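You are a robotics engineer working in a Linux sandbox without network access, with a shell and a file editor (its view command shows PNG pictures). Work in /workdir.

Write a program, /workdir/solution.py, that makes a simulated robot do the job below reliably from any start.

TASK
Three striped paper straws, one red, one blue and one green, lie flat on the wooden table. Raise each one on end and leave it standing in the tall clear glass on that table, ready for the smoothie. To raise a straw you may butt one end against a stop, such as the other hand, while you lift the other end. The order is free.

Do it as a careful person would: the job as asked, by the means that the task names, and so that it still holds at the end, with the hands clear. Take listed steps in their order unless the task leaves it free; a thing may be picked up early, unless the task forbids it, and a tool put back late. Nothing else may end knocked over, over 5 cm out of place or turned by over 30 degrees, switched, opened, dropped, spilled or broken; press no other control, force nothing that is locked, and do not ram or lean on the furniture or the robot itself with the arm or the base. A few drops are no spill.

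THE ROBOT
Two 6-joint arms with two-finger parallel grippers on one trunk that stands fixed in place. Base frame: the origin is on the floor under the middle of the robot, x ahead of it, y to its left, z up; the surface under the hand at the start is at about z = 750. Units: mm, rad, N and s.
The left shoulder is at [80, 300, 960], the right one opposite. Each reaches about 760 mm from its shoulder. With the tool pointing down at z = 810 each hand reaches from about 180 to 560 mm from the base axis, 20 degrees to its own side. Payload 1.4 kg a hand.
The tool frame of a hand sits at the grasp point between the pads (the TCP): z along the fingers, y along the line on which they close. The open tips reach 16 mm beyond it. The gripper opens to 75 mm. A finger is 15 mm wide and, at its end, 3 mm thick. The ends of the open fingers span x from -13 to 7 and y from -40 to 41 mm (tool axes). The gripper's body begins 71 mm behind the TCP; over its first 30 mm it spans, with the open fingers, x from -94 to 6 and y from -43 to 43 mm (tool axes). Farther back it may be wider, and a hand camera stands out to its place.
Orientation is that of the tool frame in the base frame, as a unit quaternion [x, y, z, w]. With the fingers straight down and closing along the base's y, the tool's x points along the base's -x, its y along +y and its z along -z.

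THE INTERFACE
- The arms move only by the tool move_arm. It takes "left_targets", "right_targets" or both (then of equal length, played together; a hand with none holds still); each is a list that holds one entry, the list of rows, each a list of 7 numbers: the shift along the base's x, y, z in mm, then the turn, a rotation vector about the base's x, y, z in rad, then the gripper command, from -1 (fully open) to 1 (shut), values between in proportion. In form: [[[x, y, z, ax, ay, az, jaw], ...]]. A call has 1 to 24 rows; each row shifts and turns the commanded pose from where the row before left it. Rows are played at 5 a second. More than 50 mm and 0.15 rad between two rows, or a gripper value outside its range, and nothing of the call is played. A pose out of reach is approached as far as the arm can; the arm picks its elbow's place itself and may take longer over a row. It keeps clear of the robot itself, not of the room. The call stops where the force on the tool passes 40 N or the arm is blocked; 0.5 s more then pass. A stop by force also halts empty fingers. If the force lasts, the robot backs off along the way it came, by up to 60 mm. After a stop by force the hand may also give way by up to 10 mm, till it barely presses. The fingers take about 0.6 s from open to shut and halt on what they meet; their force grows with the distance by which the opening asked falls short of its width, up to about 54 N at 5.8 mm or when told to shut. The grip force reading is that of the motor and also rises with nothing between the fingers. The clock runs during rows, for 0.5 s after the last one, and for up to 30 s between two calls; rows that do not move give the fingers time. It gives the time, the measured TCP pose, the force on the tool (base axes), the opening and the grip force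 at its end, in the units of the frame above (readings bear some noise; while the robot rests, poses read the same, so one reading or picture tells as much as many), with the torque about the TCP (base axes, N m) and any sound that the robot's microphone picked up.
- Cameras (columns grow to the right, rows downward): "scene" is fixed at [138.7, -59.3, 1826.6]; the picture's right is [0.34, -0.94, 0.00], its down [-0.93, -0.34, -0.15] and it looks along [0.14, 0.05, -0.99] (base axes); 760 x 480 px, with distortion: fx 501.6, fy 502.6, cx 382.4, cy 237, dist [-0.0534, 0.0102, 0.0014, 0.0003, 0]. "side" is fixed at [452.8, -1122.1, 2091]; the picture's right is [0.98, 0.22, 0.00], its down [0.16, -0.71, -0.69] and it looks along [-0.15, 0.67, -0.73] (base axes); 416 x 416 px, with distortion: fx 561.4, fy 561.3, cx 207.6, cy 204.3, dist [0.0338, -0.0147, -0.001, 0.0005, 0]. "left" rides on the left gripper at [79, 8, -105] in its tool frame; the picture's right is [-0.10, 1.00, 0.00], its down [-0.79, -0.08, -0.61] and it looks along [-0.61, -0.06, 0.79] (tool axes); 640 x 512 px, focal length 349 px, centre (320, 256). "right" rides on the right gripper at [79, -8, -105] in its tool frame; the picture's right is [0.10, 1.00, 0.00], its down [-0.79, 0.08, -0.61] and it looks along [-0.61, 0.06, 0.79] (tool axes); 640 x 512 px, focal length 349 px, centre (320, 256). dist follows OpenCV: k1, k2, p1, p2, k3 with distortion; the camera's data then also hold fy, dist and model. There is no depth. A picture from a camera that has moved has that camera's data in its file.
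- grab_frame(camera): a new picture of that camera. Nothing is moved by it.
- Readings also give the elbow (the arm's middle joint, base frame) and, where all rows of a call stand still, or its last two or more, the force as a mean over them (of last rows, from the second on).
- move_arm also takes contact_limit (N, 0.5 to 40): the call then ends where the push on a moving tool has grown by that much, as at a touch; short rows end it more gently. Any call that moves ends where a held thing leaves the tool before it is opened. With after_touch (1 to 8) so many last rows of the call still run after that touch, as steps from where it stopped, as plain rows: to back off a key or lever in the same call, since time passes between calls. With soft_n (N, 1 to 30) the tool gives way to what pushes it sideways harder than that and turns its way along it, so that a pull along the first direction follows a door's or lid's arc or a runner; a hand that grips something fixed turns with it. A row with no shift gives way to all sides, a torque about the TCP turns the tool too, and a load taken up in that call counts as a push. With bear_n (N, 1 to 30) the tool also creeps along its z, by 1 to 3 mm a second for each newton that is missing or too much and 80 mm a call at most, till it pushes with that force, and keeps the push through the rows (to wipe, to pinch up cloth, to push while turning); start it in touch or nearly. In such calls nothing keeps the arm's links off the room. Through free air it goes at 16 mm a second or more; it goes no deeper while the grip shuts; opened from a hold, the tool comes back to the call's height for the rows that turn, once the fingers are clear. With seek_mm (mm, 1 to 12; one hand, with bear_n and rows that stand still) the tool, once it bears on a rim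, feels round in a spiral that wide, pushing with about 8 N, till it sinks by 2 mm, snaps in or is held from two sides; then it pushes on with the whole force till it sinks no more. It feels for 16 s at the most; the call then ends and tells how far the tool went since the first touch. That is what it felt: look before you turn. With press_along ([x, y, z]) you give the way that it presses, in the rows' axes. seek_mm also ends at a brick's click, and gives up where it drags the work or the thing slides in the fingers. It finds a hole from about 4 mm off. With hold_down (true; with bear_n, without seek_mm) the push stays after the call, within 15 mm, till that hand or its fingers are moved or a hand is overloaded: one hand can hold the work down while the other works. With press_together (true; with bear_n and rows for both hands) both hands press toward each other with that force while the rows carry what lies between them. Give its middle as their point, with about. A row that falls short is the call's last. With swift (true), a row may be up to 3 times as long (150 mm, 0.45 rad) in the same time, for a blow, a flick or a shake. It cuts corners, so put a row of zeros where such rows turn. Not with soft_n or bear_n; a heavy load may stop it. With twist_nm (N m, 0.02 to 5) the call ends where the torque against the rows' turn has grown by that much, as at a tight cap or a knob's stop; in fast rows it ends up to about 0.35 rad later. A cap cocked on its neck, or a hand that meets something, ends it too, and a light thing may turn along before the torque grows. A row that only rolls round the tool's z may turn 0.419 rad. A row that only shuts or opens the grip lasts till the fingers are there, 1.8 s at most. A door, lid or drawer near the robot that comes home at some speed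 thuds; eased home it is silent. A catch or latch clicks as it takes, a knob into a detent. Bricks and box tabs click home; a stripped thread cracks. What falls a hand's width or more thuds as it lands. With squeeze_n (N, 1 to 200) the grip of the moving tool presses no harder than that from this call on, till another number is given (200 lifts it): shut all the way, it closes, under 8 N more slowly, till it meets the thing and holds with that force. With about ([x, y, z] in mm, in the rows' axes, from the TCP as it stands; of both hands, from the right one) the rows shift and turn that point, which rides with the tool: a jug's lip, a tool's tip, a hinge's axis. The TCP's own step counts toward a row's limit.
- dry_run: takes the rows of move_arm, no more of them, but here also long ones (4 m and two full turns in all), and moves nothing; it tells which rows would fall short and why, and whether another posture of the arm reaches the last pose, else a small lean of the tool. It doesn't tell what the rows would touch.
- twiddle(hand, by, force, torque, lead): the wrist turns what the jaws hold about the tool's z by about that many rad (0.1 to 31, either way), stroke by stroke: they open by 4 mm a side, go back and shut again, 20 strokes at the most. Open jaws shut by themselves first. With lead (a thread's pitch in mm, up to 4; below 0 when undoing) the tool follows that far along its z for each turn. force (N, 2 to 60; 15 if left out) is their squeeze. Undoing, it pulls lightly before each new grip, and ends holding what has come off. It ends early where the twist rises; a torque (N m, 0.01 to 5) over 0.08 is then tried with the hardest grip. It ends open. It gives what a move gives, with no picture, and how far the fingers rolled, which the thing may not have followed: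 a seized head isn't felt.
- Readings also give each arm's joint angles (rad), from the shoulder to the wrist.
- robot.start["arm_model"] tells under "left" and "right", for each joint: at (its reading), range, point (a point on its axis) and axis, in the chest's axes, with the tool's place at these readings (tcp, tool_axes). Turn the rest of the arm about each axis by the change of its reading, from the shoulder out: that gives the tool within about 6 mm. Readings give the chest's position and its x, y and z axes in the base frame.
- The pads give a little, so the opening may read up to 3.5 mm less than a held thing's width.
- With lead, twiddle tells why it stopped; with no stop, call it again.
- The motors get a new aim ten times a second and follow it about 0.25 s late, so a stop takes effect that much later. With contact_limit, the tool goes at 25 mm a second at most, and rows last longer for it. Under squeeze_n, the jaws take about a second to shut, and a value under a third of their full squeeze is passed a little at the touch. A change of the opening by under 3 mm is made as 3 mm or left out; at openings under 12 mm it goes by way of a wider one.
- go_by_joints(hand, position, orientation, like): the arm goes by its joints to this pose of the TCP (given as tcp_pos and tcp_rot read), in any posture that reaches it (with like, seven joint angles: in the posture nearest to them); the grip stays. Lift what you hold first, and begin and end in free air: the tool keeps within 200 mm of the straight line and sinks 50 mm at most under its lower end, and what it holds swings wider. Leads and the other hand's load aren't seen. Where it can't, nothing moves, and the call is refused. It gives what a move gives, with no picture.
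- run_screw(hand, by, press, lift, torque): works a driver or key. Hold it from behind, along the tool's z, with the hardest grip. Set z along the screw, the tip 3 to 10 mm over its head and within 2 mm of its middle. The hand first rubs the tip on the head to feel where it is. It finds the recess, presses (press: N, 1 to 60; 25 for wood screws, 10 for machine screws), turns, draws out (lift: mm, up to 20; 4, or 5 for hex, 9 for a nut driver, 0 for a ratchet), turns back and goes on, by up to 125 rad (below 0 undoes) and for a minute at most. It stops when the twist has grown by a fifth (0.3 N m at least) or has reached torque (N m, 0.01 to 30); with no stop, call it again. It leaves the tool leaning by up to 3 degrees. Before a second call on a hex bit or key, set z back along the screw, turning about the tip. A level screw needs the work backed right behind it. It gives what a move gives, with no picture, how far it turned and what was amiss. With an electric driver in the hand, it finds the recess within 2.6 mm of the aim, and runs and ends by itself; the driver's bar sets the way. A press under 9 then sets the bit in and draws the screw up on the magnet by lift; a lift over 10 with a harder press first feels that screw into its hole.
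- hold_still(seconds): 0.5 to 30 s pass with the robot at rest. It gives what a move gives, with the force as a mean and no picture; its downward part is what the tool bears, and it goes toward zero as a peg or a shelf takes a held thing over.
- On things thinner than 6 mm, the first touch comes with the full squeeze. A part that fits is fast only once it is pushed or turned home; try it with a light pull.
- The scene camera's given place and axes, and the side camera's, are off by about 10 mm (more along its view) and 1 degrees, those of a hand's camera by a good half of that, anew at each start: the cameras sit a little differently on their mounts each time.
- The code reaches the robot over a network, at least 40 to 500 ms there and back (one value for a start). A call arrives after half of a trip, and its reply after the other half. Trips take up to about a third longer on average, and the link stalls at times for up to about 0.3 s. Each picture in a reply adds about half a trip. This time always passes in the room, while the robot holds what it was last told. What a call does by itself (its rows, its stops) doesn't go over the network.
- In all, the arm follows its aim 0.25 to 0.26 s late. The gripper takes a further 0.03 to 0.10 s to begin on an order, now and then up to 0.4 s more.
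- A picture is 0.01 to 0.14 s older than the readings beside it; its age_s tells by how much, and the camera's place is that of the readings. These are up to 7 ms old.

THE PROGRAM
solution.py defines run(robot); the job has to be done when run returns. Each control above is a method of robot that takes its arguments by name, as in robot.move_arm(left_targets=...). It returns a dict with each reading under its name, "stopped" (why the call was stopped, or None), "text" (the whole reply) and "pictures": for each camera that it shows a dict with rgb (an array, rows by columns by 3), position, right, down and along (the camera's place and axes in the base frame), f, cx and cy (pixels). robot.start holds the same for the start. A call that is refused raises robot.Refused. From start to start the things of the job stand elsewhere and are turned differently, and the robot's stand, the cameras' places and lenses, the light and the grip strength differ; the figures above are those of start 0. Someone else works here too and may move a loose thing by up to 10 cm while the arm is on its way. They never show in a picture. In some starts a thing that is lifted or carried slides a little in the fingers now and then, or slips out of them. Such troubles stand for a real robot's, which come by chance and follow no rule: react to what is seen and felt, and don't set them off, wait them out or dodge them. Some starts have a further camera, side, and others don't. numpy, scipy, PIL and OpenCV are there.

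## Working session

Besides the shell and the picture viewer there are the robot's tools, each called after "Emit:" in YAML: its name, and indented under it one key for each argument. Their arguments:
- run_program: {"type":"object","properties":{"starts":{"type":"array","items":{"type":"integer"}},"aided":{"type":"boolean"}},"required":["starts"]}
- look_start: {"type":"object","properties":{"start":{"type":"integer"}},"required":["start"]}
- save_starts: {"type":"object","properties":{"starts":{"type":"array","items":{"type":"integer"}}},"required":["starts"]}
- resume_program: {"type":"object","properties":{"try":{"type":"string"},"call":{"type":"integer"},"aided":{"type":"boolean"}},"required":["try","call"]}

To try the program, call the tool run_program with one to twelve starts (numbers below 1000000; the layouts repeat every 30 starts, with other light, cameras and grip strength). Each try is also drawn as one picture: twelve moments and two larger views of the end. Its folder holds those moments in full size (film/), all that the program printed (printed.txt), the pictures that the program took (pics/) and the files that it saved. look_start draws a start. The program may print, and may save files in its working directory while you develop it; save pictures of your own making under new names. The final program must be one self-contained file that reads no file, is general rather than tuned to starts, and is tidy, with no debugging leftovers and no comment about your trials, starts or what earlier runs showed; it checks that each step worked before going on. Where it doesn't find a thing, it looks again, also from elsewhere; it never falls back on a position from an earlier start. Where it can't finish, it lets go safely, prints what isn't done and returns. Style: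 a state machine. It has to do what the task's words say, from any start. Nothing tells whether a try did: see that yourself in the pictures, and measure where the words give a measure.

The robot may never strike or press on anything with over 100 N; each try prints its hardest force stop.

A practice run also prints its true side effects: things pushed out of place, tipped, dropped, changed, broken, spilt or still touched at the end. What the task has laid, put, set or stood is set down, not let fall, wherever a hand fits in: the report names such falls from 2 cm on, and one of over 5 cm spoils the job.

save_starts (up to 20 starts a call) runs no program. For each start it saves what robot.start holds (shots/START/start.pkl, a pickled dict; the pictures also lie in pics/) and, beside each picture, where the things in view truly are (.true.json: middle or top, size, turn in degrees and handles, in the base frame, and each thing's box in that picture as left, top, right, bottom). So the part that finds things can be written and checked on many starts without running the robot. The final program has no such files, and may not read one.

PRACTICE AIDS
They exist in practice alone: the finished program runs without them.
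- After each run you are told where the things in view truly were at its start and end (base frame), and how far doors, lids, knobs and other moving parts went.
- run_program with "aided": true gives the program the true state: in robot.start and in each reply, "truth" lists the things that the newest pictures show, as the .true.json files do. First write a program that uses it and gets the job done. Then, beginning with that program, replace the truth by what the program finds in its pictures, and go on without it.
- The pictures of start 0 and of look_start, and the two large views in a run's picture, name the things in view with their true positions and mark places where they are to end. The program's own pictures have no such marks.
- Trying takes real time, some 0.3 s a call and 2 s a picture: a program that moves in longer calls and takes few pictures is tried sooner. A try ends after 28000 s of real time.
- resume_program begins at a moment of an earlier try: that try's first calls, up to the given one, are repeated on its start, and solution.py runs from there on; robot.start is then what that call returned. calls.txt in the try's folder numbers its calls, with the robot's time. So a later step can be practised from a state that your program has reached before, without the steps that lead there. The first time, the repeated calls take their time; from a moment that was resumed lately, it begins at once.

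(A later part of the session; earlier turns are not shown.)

```bash
cd /workdir && cat src/p2_vision.py
```

```text
# ---------------------------------------------------------------- seeing

# How much darker than the white paper each stripe is in log red, green and blue.
STRIPE_SHADE = {"red": unit([0.21, 0.66, 0.72]), "green": unit([0.63, 0.41, 0.66]), "blue": unit([0.74, 0.59, 0.32])}
GREY = unit([1.0, 1.0, 1.0])
END_MARGIN = (STRAW_LENGTH - (STRIPE_COUNT - 1) * STRIPE_PITCH) / 2


class View:
    """A picture with its camera. The shift corrects the camera's given place."""

    def __init__(self, picture, shift=0.0):
        self.rgb = np.asarray(picture["rgb"])
        self.shade = np.log(self.rgb.astype(np.float32) + 14.0)
        self.grey = self.shade.mean(-1)
        self.place = np.asarray(picture["position"], float) + shift
        self.axes = frame(np.asarray(picture["right"], float), np.asarray(picture["along"], float))
        self.focal = np.array([picture["f"], picture.get("fy", picture["f"])], float)
        self.centre = np.array([picture["cx"], picture["cy"]], float) - 0.5
        self.lens = np.asarray(picture.get("dist", np.zeros(5)), float)

    def pixels(self, points):
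        local = (points - self.place) @ self.axes
        flat = local[..., :2] / np.maximum(local[..., 2:], 1e-3)
        x, y = np.clip(flat[..., 0], -1.5, 1.5), np.clip(flat[..., 1], -1.5, 1.5)
        k1, k2, p1, p2, k3 = self.lens
        r = x * x + y * y
        gain = 1 + r * (k1 + r * (k2 + r * k3))
        bent = [x * gain + 2 * p1 * x * y + p2 * (r + 2 * x * x), y * gain + p1 * (r + 2 * y * y) + 2 * p2 * x * y]
        return np.stack(bent, -1) * self.focal + self.centre

    def shows(self, points, margin=1.0):
        at = self.pixels(points)
        return ((at >= margin) & (at <= np.array(self.grey.shape[::-1]) - 1 - margin)).all(-1)

    def sample(self, points, image):
        """The image at a two-dimensional grid of points."""
        at = self.pixels(points).astype(np.float32)
        return cv2.remap(image, at[..., 0], at[..., 1], cv2.INTER_CUBIC, borderMode=cv2.BORDER_REPLICATE)

    def at_height(self, points, height):
        """Where the lines of sight through the points meet a level plane."""
        rays = points - self.place
        return self.place + rays * (height - self.place[2]) / rays[..., 2:]


def level_grid(middle, reach, step):
    x, y = np.meshgrid(np.arange(-reach[0], reach[0], step), np.arange(-reach[1], reach[1], step), indexing="ij")
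    return middle + np.stack([x, y, np.zeros(x.shape)], -1)


def peak_offset(values, index):
    """Where the parabola through a peak and its two neighbours has its top, from the peak."""
    if not 0 < index < len(values) - 1:
        return 0.0
    before, top, after = values[index - 1:index + 2]
    return float(np.clip(0.5 * (after - before) / max(2 * top - before - after, 1e-9), -0.5, 0.5))


def stripe_wave(image, step, periods=3):
    """The strength of stripes that follow one another along the image's rows."""
    half = int(periods * STRIPE_PITCH / step / 2)
    along = np.arange(-half, half + 1)
    window = np.cos(along * np.pi / (2 * half + 2)) ** 2
    wave = np.exp(2j * np.pi * along * step / STRIPE_PITCH)
    kernel = 2 * window * (wave - np.average(wave, weights=window)) / window.sum()
    across = cv2.getGaussianKernel(2 * int(3 / step) + 1, 1.2 / step)
    return np.hypot(*(cv2.sepFilter2D(image, cv2.CV_32F, part, across) for part in (kernel.real, kernel.imag)))


def thin_stripes(image, step):
    """The strength of stripes that lie in a band no wider than a straw, with diminishing returns."""
    strength = stripe_wave(image, step)
    aside = int(round(7.0 / step))
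    above, below = np.roll(strength, aside, 0), np.roll(strength, -aside, 0)
    flanks = 0.5 * np.minimum(above, below) + 0.25 * (above + below)
    return np.sqrt(strength + 0.01) - np.sqrt(flanks + 0.01)


@dataclass
class Sighting:
    """A straw found in a picture. Its end is worked out from the first stripe seen."""
    straw: Straw
    stripes: int
    span: float
    colour: str
    contrast: float
    misfit: float

    @property
    def whole(self):
        return self.span > (STRIPE_COUNT - 2.5) * STRIPE_PITCH

    @property
    def seen(self):
        """The first and the last stripe seen."""
        return self.straw.at(np.array([END_MARGIN, END_MARGIN + self.span]))


class Band:
    """A picture redrawn along a line: columns run with the line, rows across it."""
    STEP = 0.6

    def __init__(self, view, line, reach, width, flat=False):
        self.line = line
        self.across = unit(np.cross(line.way, UP if flat else line.middle - view.place))
        self.along = np.arange(reach[0], reach[1], self.STEP)
        self.aside = np.arange(-int(width / self.STEP), int(width / self.STEP) + 1) * self.STEP
        points = self.points(self.along[None, :], self.aside[:, None])
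        self.image, self.shown = view.sample(points, view.shade), view.shows(points)

    def points(self, along, aside):
        return self.line.at(along) + np.multiply.outer(aside, self.across)

    def striped_lines(self, shade, angle, count):
        """The most likely striped lines of this shade, best first."""
        evidence = thin_stripes(self.image @ shade.astype(np.float32), self.STEP) * self.shown
        evidence = np.maximum(evidence, -0.03).astype(np.float32)[:, ::4]
        along = self.along[::4] - self.along.mean()
        slopes = np.tan(np.arange(-angle, angle + 0.005, 0.01))
        rows, columns = np.indices(evidence.shape, dtype=np.float32)
        votes = np.array([cv2.remap(evidence, columns, rows + (slope * along / self.STEP).astype(np.float32),
                                    cv2.INTER_LINEAR).sum(1) for slope in slopes])
        peaks = np.argwhere(votes == ndimage.maximum_filter(votes, (9, 9)))
        lines = []
        for turned, row in sorted(peaks, key=lambda peak: -votes[tuple(peak)])[:count]:
            offset = self.aside[row] - slopes[turned] * self.along.mean()
            lines.append(Straw(self.points(0.0, offset), unit(self.line.way + slopes[turned] * self.across)))
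        return lines

    def stripe_points(self, shade):
        """The middles of the stripes that lie in a row along the band, their numbers and their shade."""
        core = np.abs(self.aside) < 1.6
        profile = ndimage.gaussian_filter1d(self.image[core].mean(0), 0.8 / self.STEP, axis=0, mode="nearest")
        reach = int(round(0.45 * STRIPE_PITCH / self.STEP))
        response = ((np.roll(profile, reach, 0) + np.roll(profile, -reach, 0)) / 2 - profile) @ shade
        shown = ndimage.minimum_filter1d(self.shown[core].all(0), 2 * reach + 3, mode="constant")
        peaks = np.flatnonzero((response == ndimage.maximum_filter1d(response, 2 * reach + 1)) & shown)
        if len(peaks) < 4:
            return None
        gaps = []
        for side in (-1, 1):
            nearby = profile[peaks[:, None] + side * np.arange(2, reach + 2)]
            gaps.append(nearby[np.arange(len(peaks)), np.argmax(nearby @ shade, axis=1)])
        dip = (gaps[0] + gaps[1]) / 2 - profile[peaks]
        depth = np.minimum(gaps[0] @ shade, gaps[1] @ shade) - profile[peaks] @ shade
        strong = depth > 0.2 * np.sort(depth)[-min(5, len(peaks))]
        unlike = np.linalg.norm(gaps[0] - gaps[1], axis=1)[strong]
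        peaks, dip = peaks[strong], dip[strong]
        along = self.along[peaks] + self.STEP * np.array([peak_offset(response, peak) for peak in peaks])
        chosen, numbers = longest_row(along)
        if len(chosen) < 5:
            return None
        # A true stripe has white paper on both sides, unlike the mouth of the straw.
        keep = np.ones(len(chosen), bool)
        for end, inner in ((0, slice(1, 4)), (-1, slice(-4, -1))):
            keep[end] = unlike[chosen[end]] < 0.55 * np.median(dip[chosen[inner]] @ shade)
        chosen, numbers = chosen[keep], numbers[keep]
        weight = stripe_wave(self.image @ shade.astype(np.float32), self.STEP, 2)[:, peaks[chosen]]
        weight = np.maximum(weight - 0.4 * weight.max(0), 0.0)
        aside = self.aside @ weight / weight.sum(0)
        return self.points(along[chosen], aside), numbers - numbers[0], np.median(dip[chosen], axis=0)


def longest_row(places):
    """The longest run of evenly spaced places, bridging short gaps: their indices and their numbers in it."""
    best = ([], [])
    for first in range(len(places) - 1):
        pitch = places[first + 1] - places[first]
        if not 0.65 < pitch / STRIPE_PITCH < 1.45:
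            continue
        chosen, numbers = [first, first + 1], [0, 1]
        for index in range(first + 2, len(places)):
            steps = (places[index] - places[chosen[-1]]) / pitch
            if 1 <= round(steps) <= 4 and abs(steps - round(steps)) < 0.22:
                chosen.append(index)
                numbers.append(numbers[-1] + round(steps))
                back = max(0, len(chosen) - 5)
                pitch = (places[index] - places[chosen[back]]) / (numbers[-1] - numbers[back])
        while len(chosen) > 2 and numbers[-1] - numbers[-2] > 1:
            chosen, numbers = chosen[:-1], numbers[:-1]
        if len(chosen) > len(best[0]):
            best = (chosen, numbers)
    return np.array(best[0], int), np.array(best[1], float)


def fit_stripes(view, points, numbers, guess):
    """The line in space whose evenly spaced stripes appear where these points do, and the misfit in pixels."""
    seen, middle = view.pixels(points), points.mean(0)
    along = (numbers - numbers.mean()) * STRIPE_PITCH
    across = frame(guess.way, view.place - middle)[:, 1:]

    def line(x):
        return Straw(middle + x[:3], unit(guess.way + across @ x[3:]))

    def misses(x):
        return np.r_[(view.pixels(line(x).at(along)) - seen).ravel() / 0.3, x[:3] / 60.0, x[3:] / 0.08]

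    result = least_squares(misses, np.zeros(5), loss="soft_l1", x_scale=[1, 1, 1, 0.01, 0.01])
    face = line(result.x)
    misfit = 0.3 * np.median(np.linalg.norm(result.fun[:2 * len(along)].reshape(-1, 2), axis=1))
    return Straw(face.at(along[0] - END_MARGIN), face.way), misfit


def trace_straw(view, line, shade, reach):
    """Follow the stripes along a line that lies on a straw in the picture."""
    guess = line
    for _ in range(3):
        found = Band(view, line, reach, 5.0).stripe_points(shade)
        if found is None:
            return None
        points, numbers, stripe = found
        line, misfit = fit_stripes(view, points, numbers, guess)
        reach = (numbers[-1] * STRIPE_PITCH - STRAW_LENGTH - 10.0, STRAW_LENGTH + 20.0)
    if misfit > 0.8 or stripe @ shade < 0.25:
        return None
    axis = line.shifted(-STRAW_RADIUS * frame(line.way, view.place - line.middle)[:, 2])
    colour = max(COLOURS, key=lambda name: stripe @ STRIPE_SHADE[name])
    return Sighting(axis, len(numbers), numbers[-1] * STRIPE_PITCH, colour, stripe @ shade, misfit)


def straws_near(view, guess, width, angle, colour=None, lying=False, least=6):
    """Measure in space the straws within a width and an angle of the guess, the most stripes first."""
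    shade, reach = STRIPE_SHADE.get(colour, GREY), (-20.0 - width, STRAW_LENGTH + 20.0 + width)
    lines = Band(view, guess, reach, width + 100.0 * angle, lying).striped_lines(shade, angle, 5)
    sightings = [trace_straw(view, line, shade, reach) for line in lines]
    sightings = [found for found in sightings if found and found.stripes >= least and colour in (None, found.colour)]
    return sorted(sightings, key=lambda found: -found.stripes)


def laid_flat(view, sighting):
    """The sighting carried along its lines of sight to the height of a straw that lies on the table."""
    first, last = view.at_height(sighting.seen, TABLE_Z + STRAW_RADIUS)
    way = unit(last - first)
    length = STRAW_LENGTH if sighting.whole else sighting.span + 2 * END_MARGIN
    return replace(sighting, straw=Straw((first + last) / 2 - way * length / 2, way))


def lying_straws(view):
    """Search a picture for striped straws that lie on the table."""
    step = 1.5
    points = level_grid(TABLE_MIDDLE + 2 * STRAW_RADIUS * UP, TABLE_REACH, step)
    grey = view.sample(points, view.grey)
    size = int(np.hypot(*grey.shape))
    best, best_angle = np.zeros(grey.shape, np.float32), np.zeros(grey.shape, np.float32)
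    for angle in np.arange(0.0, 180.0, 3.0):
        warp = cv2.getRotationMatrix2D((grey.shape[1] / 2, grey.shape[0] / 2), angle, 1.0)
        warp[:, 2] += size / 2 - np.array(grey.shape[::-1]) / 2
        evidence = thin_stripes(cv2.warpAffine(grey, warp, (size, size), borderMode=cv2.BORDER_REPLICATE), step)
        evidence = cv2.blur(evidence, (int(120 / step), 1))
        evidence = cv2.warpAffine(evidence, warp, grey.shape[::-1], flags=cv2.WARP_INVERSE_MAP | cv2.INTER_LINEAR)
        best_angle[evidence > best] = angle
        best = np.maximum(best, evidence)
    best *= view.shows(points)
    sightings = []
    for _ in range(10):
        at = np.unravel_index(np.argmax(best), best.shape)
        if best[at] < 0.03:
            break
        way = heading(np.radians(90.0 - best_angle[at]))
        line = Straw(points[at] - way * STRAW_LENGTH / 2, way)
        best[segment_distance(points, line.at(50.0), line.at(150.0)) < 10.0] = 0.0
        found = trace_straw(view, line, GREY, (-70.0, STRAW_LENGTH + 70.0))
        if not found or found.stripes < 8 or abs(found.seen[:, 2].mean() - TABLE_Z) > 70.0:
            continue
        found = laid_flat(view, found)
        best[segment_distance(points, *found.straw.at(np.array([-40.0, found.span + 50.0]))) < 14.0] = 0.0
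        if all(segment_distance(found.seen, old.straw.at(-50.0), old.straw.at(250.0)).max() > 4.0 for old in sightings):
            sightings.append(found)
    return sightings


def dark_line(inner, middle, outer):
    return 0.7 * np.minimum(inner, outer) + 0.15 * (inner + outer) - middle


def ring_search(view, middle, reach):
    """The middle of the best dark ring of the rim's size on a level plane, and its strength."""
    step, count = 1.5, 36
    border = int(RIM_RADIUS / step) + 5
    points = level_grid(middle, np.add(reach, border * step), step)
    grey = cv2.GaussianBlur(view.sample(points, view.grey), (0, 0), 0.6)

    def moved(shift):
        warp = np.array([[1, 0, shift[1] / step], [0, 1, shift[0] / step]])
        return cv2.warpAffine(grey, warp, grey.shape[::-1], flags=cv2.WARP_INVERSE_MAP | cv2.INTER_LINEAR)

    total = np.zeros(grey.shape, np.float32)
    for way in heading(np.arange(count) * 2 * np.pi / count):
        total += np.clip(dark_line(*(moved(way * (RIM_RADIUS + d)) for d in (-4.5, 0.0, 4.5))), -0.04, 0.12) / count
    total = (total * view.shows(points))[border:-border, border:-border]
    at = np.unravel_index(np.argmax(total), total.shape)
    return points[border:-border, border:-border][at], float(total[at])


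def fit_rim(view, middle):
    """The rim in space, from the darkest line near a ring: its middle, its axis and the share of it that fits."""
    angles, across = np.arange(0.0, 2 * np.pi, np.pi / 48), np.arange(-9.0, 9.1, 0.5)
    axes = np.eye(3)
    for _ in range(3):
        ways = heading(angles) @ axes.T
        grey = view.sample(middle + ways[:, None] * (RIM_RADIUS + across)[:, None], view.grey)
        grey = ndimage.gaussian_filter(grey, (0.6, 1.0), mode=("wrap", "nearest"))
        dark = dark_line(grey[:, :-12], grey[:, 6:-6], grey[:, 12:]) - 0.002 * across[6:-6] ** 2
        peaks = dark.argmax(1)
        radii = RIM_RADIUS + across[6 + peaks] + 0.5 * np.array([peak_offset(*pair) for pair in zip(dark, peaks)])
        rays = unit(middle + ways * radii[:, None] - view.place)
        weight = np.clip(dark.max(1) / 0.12, 0.0, 1.0)

        def misses(x):
            normal = turn([x[3], x[4], 0.0]) @ UP
            points = view.place + rays * ((x[:3] - view.place) @ normal / (rays @ normal))[:, None]
            return np.r_[weight * (np.linalg.norm(points - x[:3], axis=1) - RIM_RADIUS) / 0.4, x[3:] / 0.012]

        result = least_squares(misses, np.r_[middle, 0.0, 0.0], loss="cauchy", x_scale=[1, 1, 1, 0.01, 0.01])
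        middle, axes = result.x[:3], turn([result.x[3], result.x[4], 0.0])
    return middle, axes[:, 2], float(np.mean((weight > 0.3) & (np.abs(result.fun[:-2]) < 2.5 * weight)))


def rim_from_near(view, guess, reach):
    """The middle of the rim as a hand's camera sees it, or None."""
    sight = unit(guess - view.place)
    rings = [ring_search(view, guess + sight * further, (reach, reach)) for further in np.arange(-45.0, 46.0, 15.0)]
    middle, strength = max(rings, key=lambda ring: ring[1])
    if strength < 0.03:
        return None
    middle, _, share = fit_rim(view, middle)
    return middle if share > 0.55 else None


def camera_correction(view, pose, opening):
    """How far a hand's camera sits from its given place (tool frame), judged by where it sees the finger tips."""
    step = 0.5
    y, z = np.meshgrid(np.arange(-16.0, 16.1, step), np.arange(8.0, -22.0, -step))
    wedge = ((z <= 0.0) & (np.abs(y) < 1.6 - 0.26 * z)) * np.exp(z / 12.0)
    pattern = np.float32(cv2.GaussianBlur(wedge, (0, 0), 2.0 / step) - cv2.GaussianBlur(wedge, (0, 0), 0.5 / step))
    apex = np.unravel_index(np.argmin(y ** 2 + z ** 2), y.shape)
    y, z = np.meshgrid(np.arange(-36.0, 36.1, step), np.arange(44.0, -52.0, -step))
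    camera = (view.place - pose[0]) @ pose[1]
    crosswise, offsets = [], []
    for side in (-1.0, 1.0):
        tip = np.array([6.0, side * (opening / 2 + 1.7), 15.5])
        grid = tip + np.stack([np.zeros(y.shape), y, z], -1)
        woody = view.sample(pose[0] + grid @ pose[1].T, view.shade) @ np.float32([1.7, 0.0, -0.7])
        table = np.percentile(woody, 70)
        match = cv2.matchTemplate(np.clip(woody, table - 1.0, table), pattern - pattern.mean(), cv2.TM_CCORR)
        at = np.unravel_index(np.argmax(match), match.shape)
        ray = unit(grid[at[0] + apex[0], at[1] + apex[1]] - camera)
        crosswise.append(np.eye(3) - np.outer(ray, ray))
        offsets.append(crosswise[-1] @ (tip - camera))
    shift, misfit = np.linalg.lstsq(np.vstack(crosswise), np.concatenate(offsets), rcond=None)[:2]
    return shift if np.linalg.norm(shift) < 26.0 and misfit.sum() < 10.0 else None


def bare_wood(view):
    """A function that tells how far places on the table are from anything that is not of the table's colour."""
    step = 4.0
    points = level_grid(TABLE_MIDDLE, TABLE_REACH, step)
    shade = cv2.GaussianBlur(view.sample(points, view.shade), (0, 0), 1.5)
    warmth = shade[..., 0] - shade[..., 1]
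    usual = np.median(warmth[np.linalg.norm(points - TABLE_MIDDLE, axis=-1) < 200.0])
    distance = step * ndimage.distance_transform_edt((warmth > 0.6 * usual) & view.shows(points))

    def room_at(places):
        index = (places - points[0, 0])[..., :2] / step
        return ndimage.map_coordinates(distance, np.moveaxis(index, -1, 0), order=1)

    return room_at
```

```bash
cd /workdir && cat src/p3_plan.py src/p4_arms.py
```

```text
# ---------------------------------------------------------------- planning

OVERHANG = 20.0
GRASP_OPENING, RELEASE_OPENING = 26.0, 16.0
LIFT_HEIGHT = 70.0
DEPTHS = np.array([-50.0, -14.0, 35.0, 85.0, 120.0, GLASS_DEPTH])
FOOT_OFFSET, FINAL_LEAN = 5.0, 0.08
PITCHES, TILTS = np.radians([-30, -20, -10, 0, 10, 20]), np.radians([0, -5, 5, -10, 10, -15, 15])
OVERHANGS = (OVERHANG, 45.0, 70.0, 100.0, 130.0, 155.0, 175.0)
RELAY_COST = 4.5


def pinched(pitch, overhang):
    """A straw, in the tool frame, that passes between the finger tips and on toward the camera's side."""
    way = np.array([np.cos(pitch), 0.0, np.sin(pitch)])
    return Straw(FINGER_TIP - overhang * way, way)


def pose_for(held, straw, pointing):
    """The tool poses that bring the held straw to these places, the fingers pointing this way as far as they can."""
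    axes = frame(straw.way, pointing) @ frame(held.way, UP).T
    return straw.end - axes @ held.end, axes


def table_pose(held, straw, tilt):
    """The tool poses for straws that lie flat, with the hand tilted round them."""
    tilt = np.asarray(tilt)[..., None]
    return pose_for(held, straw, np.sin(tilt) * np.cross(UP, straw.way) - np.cos(tilt) * UP)


def strain(hand, poses, room, opening, held=None, **exempt):
    """The cost of series of poses: it grows near joint limits and obstacles and is infinite when too near."""
    q = joints_for(hand, *poses)
    slack = joint_room(q).min(-1)
    gap = np.zeros(slack.shape)
    gap[slack > 0.1] = room.clearance(hand, q[slack > 0.1], opening, held, **exempt).min(-1)
    return np.where(gap > 8.0, 8.0 * np.maximum(0.35 - slack, 0.0) + np.maximum(30.0 - gap, 0.0) ** 2 / 90.0, np.inf)


@dataclass
class Descent:
    """A way into the glass: the fingers' heading, the side on which the straw will lean, and its slant at entry."""
    facing: np.ndarray
    sector: np.ndarray
    slant: np.ndarray
    cost: float = 0.0

    def straws(self, rim, depths):
        """The straw, top end first, with its tip at each depth below the rim."""
        ahead, aside = heading(self.facing)[..., None, :], heading(self.sector)[..., None, :]
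        depths = np.asarray(depths)[:, None]
        progress = np.clip(depths / GLASS_DEPTH, 0.0, 1.0)
        back = np.tan(self.slant)[..., None, None] * (1.0 - progress) * ahead
        way = unit(back - FINAL_LEAN * progress * aside - UP)
        tip = rim - depths * UP + FOOT_OFFSET * aside - np.clip(-20.0 - depths, 0.0, 20.0) * ahead
        return Straw(tip - way * STRAW_LENGTH, way)

    def poses(self, held, rim, depths):
        return pose_for(held, self.straws(rim, depths), heading(self.facing)[..., None, :])

    def withdrawal(self):
        return 25.0 * UP - 35.0 * heading(self.facing)

    def all_poses(self, held, rim):
        places, axes = self.poses(held, rim, np.r_[DEPTHS, GLASS_DEPTH])
        places[..., -1, :] += self.withdrawal()
        return places, axes


def plan_descents(hand, held, room, facings):
    """For each workable heading of the fingers, the best way to stand the held straw in the glass; cheapest first."""
    facing, sector, slant = mesh(facings, np.radians(np.arange(-90, 91, 18)), np.radians([0, 10, 20]))
    ways = Descent(facing, sector, slant)
    places, axes = ways.all_poses(held, room.rim)
    cost = strain(hand, (places, axes), replace(room, standing=()), RELEASE_OPENING, held, at_glass=True)
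    cost += 5.0 * slant + 2.0 * np.maximum(0.4 - np.cos(sector - facing), 0.0) + (facing + 0.7 * SIDE[hand]) ** 2
    if len(room.standing) < len(COLOURS) - 1:
        cost += np.abs(np.abs(sector) - 1.0)
    good = np.isfinite(cost)
    balls = tool_balls(RELEASE_OPENING)
    fingers = places[good, -3:, None] + balls[:, :3] @ np.swapaxes(axes[good, -3:], -1, -2)
    shaft = ways.straws(room.rim, DEPTHS[1:]).points(25)[good]
    for other in room.standing:
        finger_gap = (segment_distance(fingers, other.end, other.far_end) - balls[:, 3]).min((1, 2))
        shaft_gap = segment_distance(shaft, other.end, other.far_end).min(2)
        cost[good] += np.maximum(18.0 - finger_gap, 0.0) ** 2 / 100 + np.maximum(14.0 - shaft_gap, 0.0).mean(1) / 3
    each = len(cost) // len(facings)
    best = cost.reshape(-1, each).argmin(1) + each * np.arange(len(facings))
    return [Descent(facing[i], sector[i], slant[i], cost[i]) for i in best[np.argsort(cost[best])] if good[i]]


def watching_poses(rim):
    """Tool poses whose camera sees the rim and an upright straw, either between the open fingers or beside them."""
    bearing, rise, distance, roll = mesh(np.radians(np.arange(0, 360, 10)), np.radians([35, 42, 49]),
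                                         [290.0, 340.0, 400.0], [-1.0, 0.0, 1.0])
    eyes = rim + distance[:, None] * (heading(bearing) * np.cos(rise)[:, None] + UP * np.sin(rise)[:, None])
    rolled = np.abs(roll)[:, None]
    sight = unit(rim + 60.0 * rolled * UP - eyes)
    finger_side = roll[:, None] * np.cross(sight, UP) + (1.0 - rolled) * UP
    sight_in_tool = UP - (0.36 - 0.09 * rolled) * [1.0, 0.0, 0.0]
    axes = frame(sight, finger_side) @ np.swapaxes(frame(sight_in_tool, -UP), -1, -2)
    return eyes, (eyes - axes @ CAMERA_PLACE, axes), (distance - 290.0) / 70.0 + 6.0 * np.abs(rise - 0.75)


def plan_watch(hand, room, held=None, descent=None, shunned=()):
    """The best pose from which this hand can watch the glass, and the other hand's descent if there is one."""
    eyes, (places, axes), cost = watching_poses(room.rim)
    if descent is not None:
        holder = OTHER[hand]
        centres, radii = body_balls(holder, joints_for(holder, *descent.all_poses(held, room.rim)), RELEASE_OPENING)
        ring = room.rim + RIM_RADIUS * heading(np.arange(8) * np.pi / 4)
        for balls, shaft in zip(centres, descent.straws(room.rim, DEPTHS).points(7)):
            cost += 3.0 * blocked(eyes, np.r_[ring, shaft[2:]], balls, radii).mean(-1)
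        room = replace(room, other_arm=(centres.reshape(-1, 3), np.tile(radii + 15.0, len(centres))))
    for eye in shunned:
        cost += 4.0 * np.exp(-np.linalg.norm(eyes - eye, axis=1) / 100.0)
    cost += strain(hand, (places[:, None], axes[:, None]), room, FULL_OPENING)
    best = np.argmin(cost)
    return (places[best], axes[best]), cost[best]


def plan_insertion(hand, held, room, shunned=()):
    """The cost, the descent and the other hand's watching pose that best stand the held straw in the glass."""
    best = (np.inf, None, None)
    for descent in plan_descents(hand, held, room, np.radians(np.arange(-120, 121, 10)))[:6]:
        if descent.cost < best[0] - 0.5:
            pose, cost = plan_watch(OTHER[hand], room, held, descent, shunned)
            best = min(best, (descent.cost + cost, descent, pose), key=lambda plan: plan[0])
    return best


def insertion_costs(room):
    """For each hand and each pitch of the straw in its fingers, how much dearer than the best its insertion is."""
    costs = {(hand, pitch): plan_insertion(hand, pinched(pitch, OVERHANG), room)[0]
             for hand, pitch in product(SIDE, PITCHES)}
    return {key: cost - min(costs.values()) for key, cost in costs.items() if np.isfinite(cost)}


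@dataclass
class Grasp:
    """How to take a lying straw. With a relay it is only moved to where it can be taken by its end."""
    hand: str
    straw: Straw
    pitch: float
    tilt: float
    overhang: float
    relay: bool
    cost: float

    @property
    def held(self):
        return pinched(self.pitch, self.overhang)

    @property
    def point(self):
        return self.straw.at(self.overhang)

    def pose(self, height=0.0):
        """The pose of the grasp, drawn back along the fingers by this height."""
        place, axes = table_pose(self.held, self.straw, self.tilt)
        return place - height * axes[:, 2], axes


def way_out(straw, room):
    """The level shift that draws a straw out from under the robot's mount, as far from the glass as can be."""
    short = max(MOUNT_HIGH[0] + 25.0 - min(straw.end[0], straw.far_end[0]), 0.0)
    shifts = [short * np.array([1.0, aside, 0.0]) for aside in (0.0, -0.8, 0.8)]
    return max(shifts, key=lambda shift: min(room.glass_distance(straw.shifted(shift).points(12)).min(), 50.0))


def table_costs(hand, held, straws, tilt, room, out=np.zeros(3)):
    """The cost of coming down on straws that lie flat, and of leaving with them."""
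    place, axes = table_pose(held, straws, tilt)
    places = np.stack([place, place - 30.0 * axes[..., 2], place - 70.0 * axes[..., 2], place + out + 14.0 * UP,
                       place + out + LIFT_HEIGHT * UP], -2)
    axes = np.broadcast_to(axes[..., None, :, :], places.shape + (3,))
    return strain(hand, (places, axes), room, GRASP_OPENING, at_table=True) + (np.asarray(tilt) / 0.14) ** 2


def plan_grasps(straw, others, room, insertions, hands=tuple(SIDE), turned=(False, True)):
    """All workable grasps of a lying straw among others, the cheapest first."""
    grasps, out = [], way_out(straw, room)
    for hand, flip, pitch, overhang in product(hands, turned, PITCHES, OVERHANGS):
        line = straw.flipped() if flip else straw
        tips = line.at(overhang) + np.outer(np.linspace(-0.6, 0.6, 5) * GRASP_OPENING, np.cross(UP, line.way))
        crowding = sum(max(22.0 - segment_distance(tips, other.end, other.far_end).min(), 0.0) ** 2 / 20.0
                       for other in others)
        costs = table_costs(hand, pinched(pitch, overhang), line, TILTS, room, out) + crowding + (pitch / 0.25) ** 2
        sequel = insertions.get((hand, pitch), np.inf) if overhang == OVERHANG else np.inf
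        relay = RELAY_COST + abs(overhang - 90.0) / 100.0
        if np.isfinite(costs.min()):
            grasps.append(Grasp(hand, line, pitch, TILTS[costs.argmin()], overhang, sequel > relay,
                                costs.min() + min(sequel, relay)))
    return sorted(grasps, key=lambda grasp: grasp.cost)


def plan_first_look(grasp, room):
    """A pose over the straw that shows much of it and is safe even if its place is some centimetres off."""
    height, along = mesh([80.0, 110.0, 140.0, 170.0, 200.0, 230.0], [-30.0, -10.0, 0.0, 25.0])
    place, axes = grasp.pose()
    places = place - np.outer(height, axes[:, 2]) + np.outer(along, grasp.straw.way)
    q = joints_for(grasp.hand, places, np.broadcast_to(axes, (len(places), 3, 3)))
    gaps = np.where(joint_room(q) > 0.06, room.clearance(grasp.hand, q, FULL_OPENING), -np.inf)
    wanted = 25.0 if grasp.overhang < STRAW_LENGTH / 2 else -10.0
    return places[np.argmax(np.minimum(gaps, 45.0) - 0.1 * np.abs(height - 140.0) - 0.2 * np.abs(along - wanted))], axes


def plan_laying(hand, held, others, room, insertions, wood_room):
    """The pose that lays the held straw on bare table where a hand can take it well by an end; or None."""
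    x, y, angle = mesh(np.arange(300.0, 541.0, 40.0), np.arange(-320.0, 321.0, 40.0), np.radians(np.arange(0, 360, 15)))
    spots = Straw(np.stack([x, y, np.full(x.shape, TABLE_Z + STRAW_RADIUS)], -1) - heading(angle) * STRAW_LENGTH / 2,
                  heading(angle))
    points = spots.points(9)
    free = room.glass_distance(points).min(-1) - 20.0
    for other in others:
        free = np.minimum(free, segment_distance(points, other.end, other.far_end).min(-1))
    cost = np.where(free > 35.0, np.maximum(60.0 - wood_room(points).min(-1), 0.0) / 5.0, np.inf)
    good = np.isfinite(cost)
    cost[good] += table_costs(hand, held, Straw(spots.end[good], spots.way[good]), 0.0, room)
    good = np.isfinite(cost)
    if not good.any():
        return None
    spots, cost = Straw(spots.end[good], spots.way[good]), cost[good]
    again = np.full(cost.shape, 2 * RELAY_COST)
    for (taker, pitch), sequel in insertions.items():
        for line in (spots, spots.flipped()):
            taking = table_costs(taker, pinched(pitch, OVERHANG), line, 0.0, room) + (pitch / 0.25) ** 2
            again = np.minimum(again, taking + sequel)
    best = np.argmin(cost + again + np.linalg.norm(spots.middle - TABLE_MIDDLE, axis=-1) / 300.0)
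    return table_pose(held, Straw(spots.end[best], spots.way[best]), 0.0)


def plan_path(hand, start, goal, room, opening, held, margin):
    """Joint vectors from start to goal with clear straight legs between them; or None."""
    ends = np.array([start, goal])
    end_gaps = room.clearance(hand, ends, opening, held) - 3.0

    def spare(q):
        ramps = end_gaps + 80.0 * np.linalg.norm(q[..., None, :] - ends, axis=-1)
        return room.clearance(hand, q, opening, held) - np.minimum(ramps.min(-1), margin)

    random = np.random.default_rng(0)
    places, axes = tool_pose(hand, ends)
    raised = np.concatenate([joints_for(hand, places + rise * UP, axes) for rise in (40.0, 90.0, 150.0, 220.0)])
    scattered = start + random.uniform(size=(240, 1)) * (goal - start) + random.normal(size=(240, 6)) * np.outer(
        np.linspace(0.1, 0.7, 240), np.ones(6))
    vias = np.r_[raised, scattered]
    vias = vias[joint_room(vias) > 0.08]
    nodes = np.r_[ends, vias[spare(vias) > 0.0]]
    lengths = np.linalg.norm((nodes[:, None] - nodes) * [1.5, 1.5, 1.2, 0.8, 0.8, 0.5], axis=-1) + 0.15
    cleared = set()
    for _ in range(1500):
        before = dijkstra(lengths, indices=1, return_predecessors=True)[1]
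        if before[0] < 0:
            return None
        route = [0]
        while route[-1] != 1:
            route.append(before[route[-1]])
        for a, b in zip(route, route[1:]):
            if (a, b) not in cleared and spare(np.linspace(nodes[a], nodes[b], 40)).min() < 0.0:
                lengths[a, b] = lengths[b, a] = np.inf
                break
            cleared.add((a, b))
        else:
            return nodes[route]
    return None


# ---------------------------------------------------------------- moving

SQUEEZE = 10.0
ROWS_PER_CALL = 24


class Setback(Exception):
    """A step has not worked."""


class Arms:
    """The robot's two arms with what they were last told and what they hold."""

    def __init__(self, robot):
        self.robot, self.reading = robot, robot.start
        self.aim = {hand: self.pose(hand) for hand in SIDE}
        self.opening = {hand: self.gap(hand) for hand in SIDE}
        self.held = dict.fromkeys(SIDE)
        self.camera_shift = dict.fromkeys(SIDE)

    def pose(self, hand):
        return (np.array(self.reading[hand + "_tcp_pos"], float),
                Rotation.from_quat(self.reading[hand + "_tcp_rot"]).as_matrix())

    def gap(self, hand):
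        return float(self.reading[hand + "_opening"])

    def has_straw(self, hand):
        return self.opening[hand] == 0.0 and 2.0 < self.gap(hand) < 8.0

    def balls(self, hand):
        return body_balls(hand, joints_for(hand, *self.pose(hand)), self.gap(hand), self.held[hand])

    def calibrate(self, hand, picture):
        if self.camera_shift[hand] is None and self.gap(hand) > 60.0:
            self.camera_shift[hand] = camera_correction(View(picture), self.pose(hand), self.gap(hand))

    def picture(self, camera):
        return self.robot.grab_frame(camera=camera)["pictures"][camera]

    def view(self, hand):
        picture = self.picture(hand)
        self.calibrate(hand, picture)
        shift = self.camera_shift[hand]
        return View(picture, 0.0 if shift is None else self.pose(hand)[1] @ shift)

    def in_sight(self, hand, view, point):
        """Whether the hand's own camera sees this point, beyond its fingers or between them."""
        place, axes = self.pose(hand)
        eye, local = (view.place - place) @ axes, (point - place) @ axes
        if local[0] > 7.0:
            return view.shows(point, 6.0)
        crossing = eye + (local - eye) * (eye[0] - 7.0) / (eye[0] - local[0])
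        between = max(abs(crossing[1]), abs(local[1])) < self.gap(hand) / 2 - 3.0 and crossing[2] > -55.0
        return view.shows(point, 6.0) and (crossing[2] > 18.0 or between)

    def play(self, hand, places, axes, **options):
        """Send the hand through these poses, one a row."""
        jaw = float(np.clip(1.0 - 2.0 * self.opening[hand] / FULL_OPENING, -1.0, 1.0))
        places, axes = np.r_[[self.aim[hand][0]], places], np.r_[[self.aim[hand][1]], axes]
        rows = np.c_[np.diff(places, axis=0), rotvec(axes[1:] @ np.swapaxes(axes[:-1], -1, -2)),
                     np.full(len(places) - 1, jaw)]
        for part in np.array_split(rows, -(-len(rows) // ROWS_PER_CALL)):
            try:
                self.reading = self.robot.move_arm(**{hand + "_targets": [part.tolist()]}, **options)
                stopped = self.reading["stopped"]
            except self.robot.Refused as refusal:
                stopped = refusal
            if stopped:
                self.aim[hand] = self.pose(hand)
                raise Setback(f"the {hand} arm stopped: {stopped}")
        self.aim[hand] = (places[-1], axes[-1])
        if np.linalg.norm(self.pose(hand)[0] - places[-1]) > 35.0:
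            self.aim[hand] = self.pose(hand)
            raise Setback(f"the {hand} arm fell short")
        if any(self.held[side] is not None and not self.has_straw(side) for side in SIDE):
            raise Setback("the straw has left the fingers")

    def grip(self, hand, opening):
        self.opening[hand] = opening
        place, axes = self.aim[hand]
        self.play(hand, [place] * 2, [axes] * 2, squeeze_n=SQUEEZE)

    def shift(self, hand, shift, spin=np.zeros(3), step=20.0):
        """Move the hand in a straight line and turn it evenly."""
        count = int(max(np.linalg.norm(shift) / step, np.linalg.norm(spin) / 0.06)) + 1
        shares = np.arange(1, count + 1)[:, None] / count
        place, axes = self.aim[hand]
        self.play(hand, place + shares * shift, turn(shares * spin) @ axes)

    def reach(self, hand, pose, step=20.0, tries=3, lever=40.0, within=2.0):
        """Move in a straight line till the readings show this pose; the lever weighs a miss in angle."""
        for attempt in range(tries):
            place, axes = self.pose(hand)
            shift, spin = pose[0] - place, rotvec(pose[1] @ axes.T)
            if attempt and max(np.linalg.norm(shift), lever * np.linalg.norm(spin)) < within:
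                return
            share = 0.8 if attempt else 1.0
            self.shift(hand, share * shift, share * spin, step)

    def travel(self, hand, pose, room):
        """Go to a pose by a way that is clear of the room and of the other arm."""
        start, goal = joints_for(hand, *self.aim[hand]), joints_for(hand, *pose)
        if np.isnan(start).any():
            start = joints_for(hand, *self.pose(hand))
        if np.isnan(start).any() or np.isnan(goal).any():
            raise Setback(f"a pose of the {hand} arm is out of reach")
        if np.abs(goal - start).max() < 0.02:
            return
        room = replace(room, other_arm=self.balls(OTHER[hand]))
        opening = max(self.opening[hand], self.gap(hand))
        for margin in (40.0, 25.0, 12.0):
            path = plan_path(hand, start, goal, room, opening, self.held[hand], margin)
            if path is not None:
                break
        else:
            raise Setback(f"the {hand} arm has no clear way")
        for a, b in zip(path, path[1:]):
            self.play(hand, *joint_leg(hand, a, b))
        if np.linalg.norm(self.pose(hand)[0] - pose[0]) > 18.0:
            self.aim[hand] = self.pose(hand)


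def joint_leg(hand, start, goal):
    """The poses, one a row, of an eased straight line in joint space."""
    for count in range(2, 400):
        shares = np.linspace(0.0, 1.0, count + 1)
        shares -= 0.7 * np.sin(2 * np.pi * shares) / (2 * np.pi)
        places, axes = tool_pose(hand, start + shares[:, None] * (goal - start))
        if (np.linalg.norm(np.diff(places, axis=0), axis=1).max() < 42.0
                and np.linalg.norm(rotvec(axes[1:] @ np.swapaxes(axes[:-1], -1, -2)), axis=1).max() < 0.14
                and np.diff(shares).max() * np.abs(goal - start).max() < 0.16):
            break
    return places[1:], axes[1:]
```

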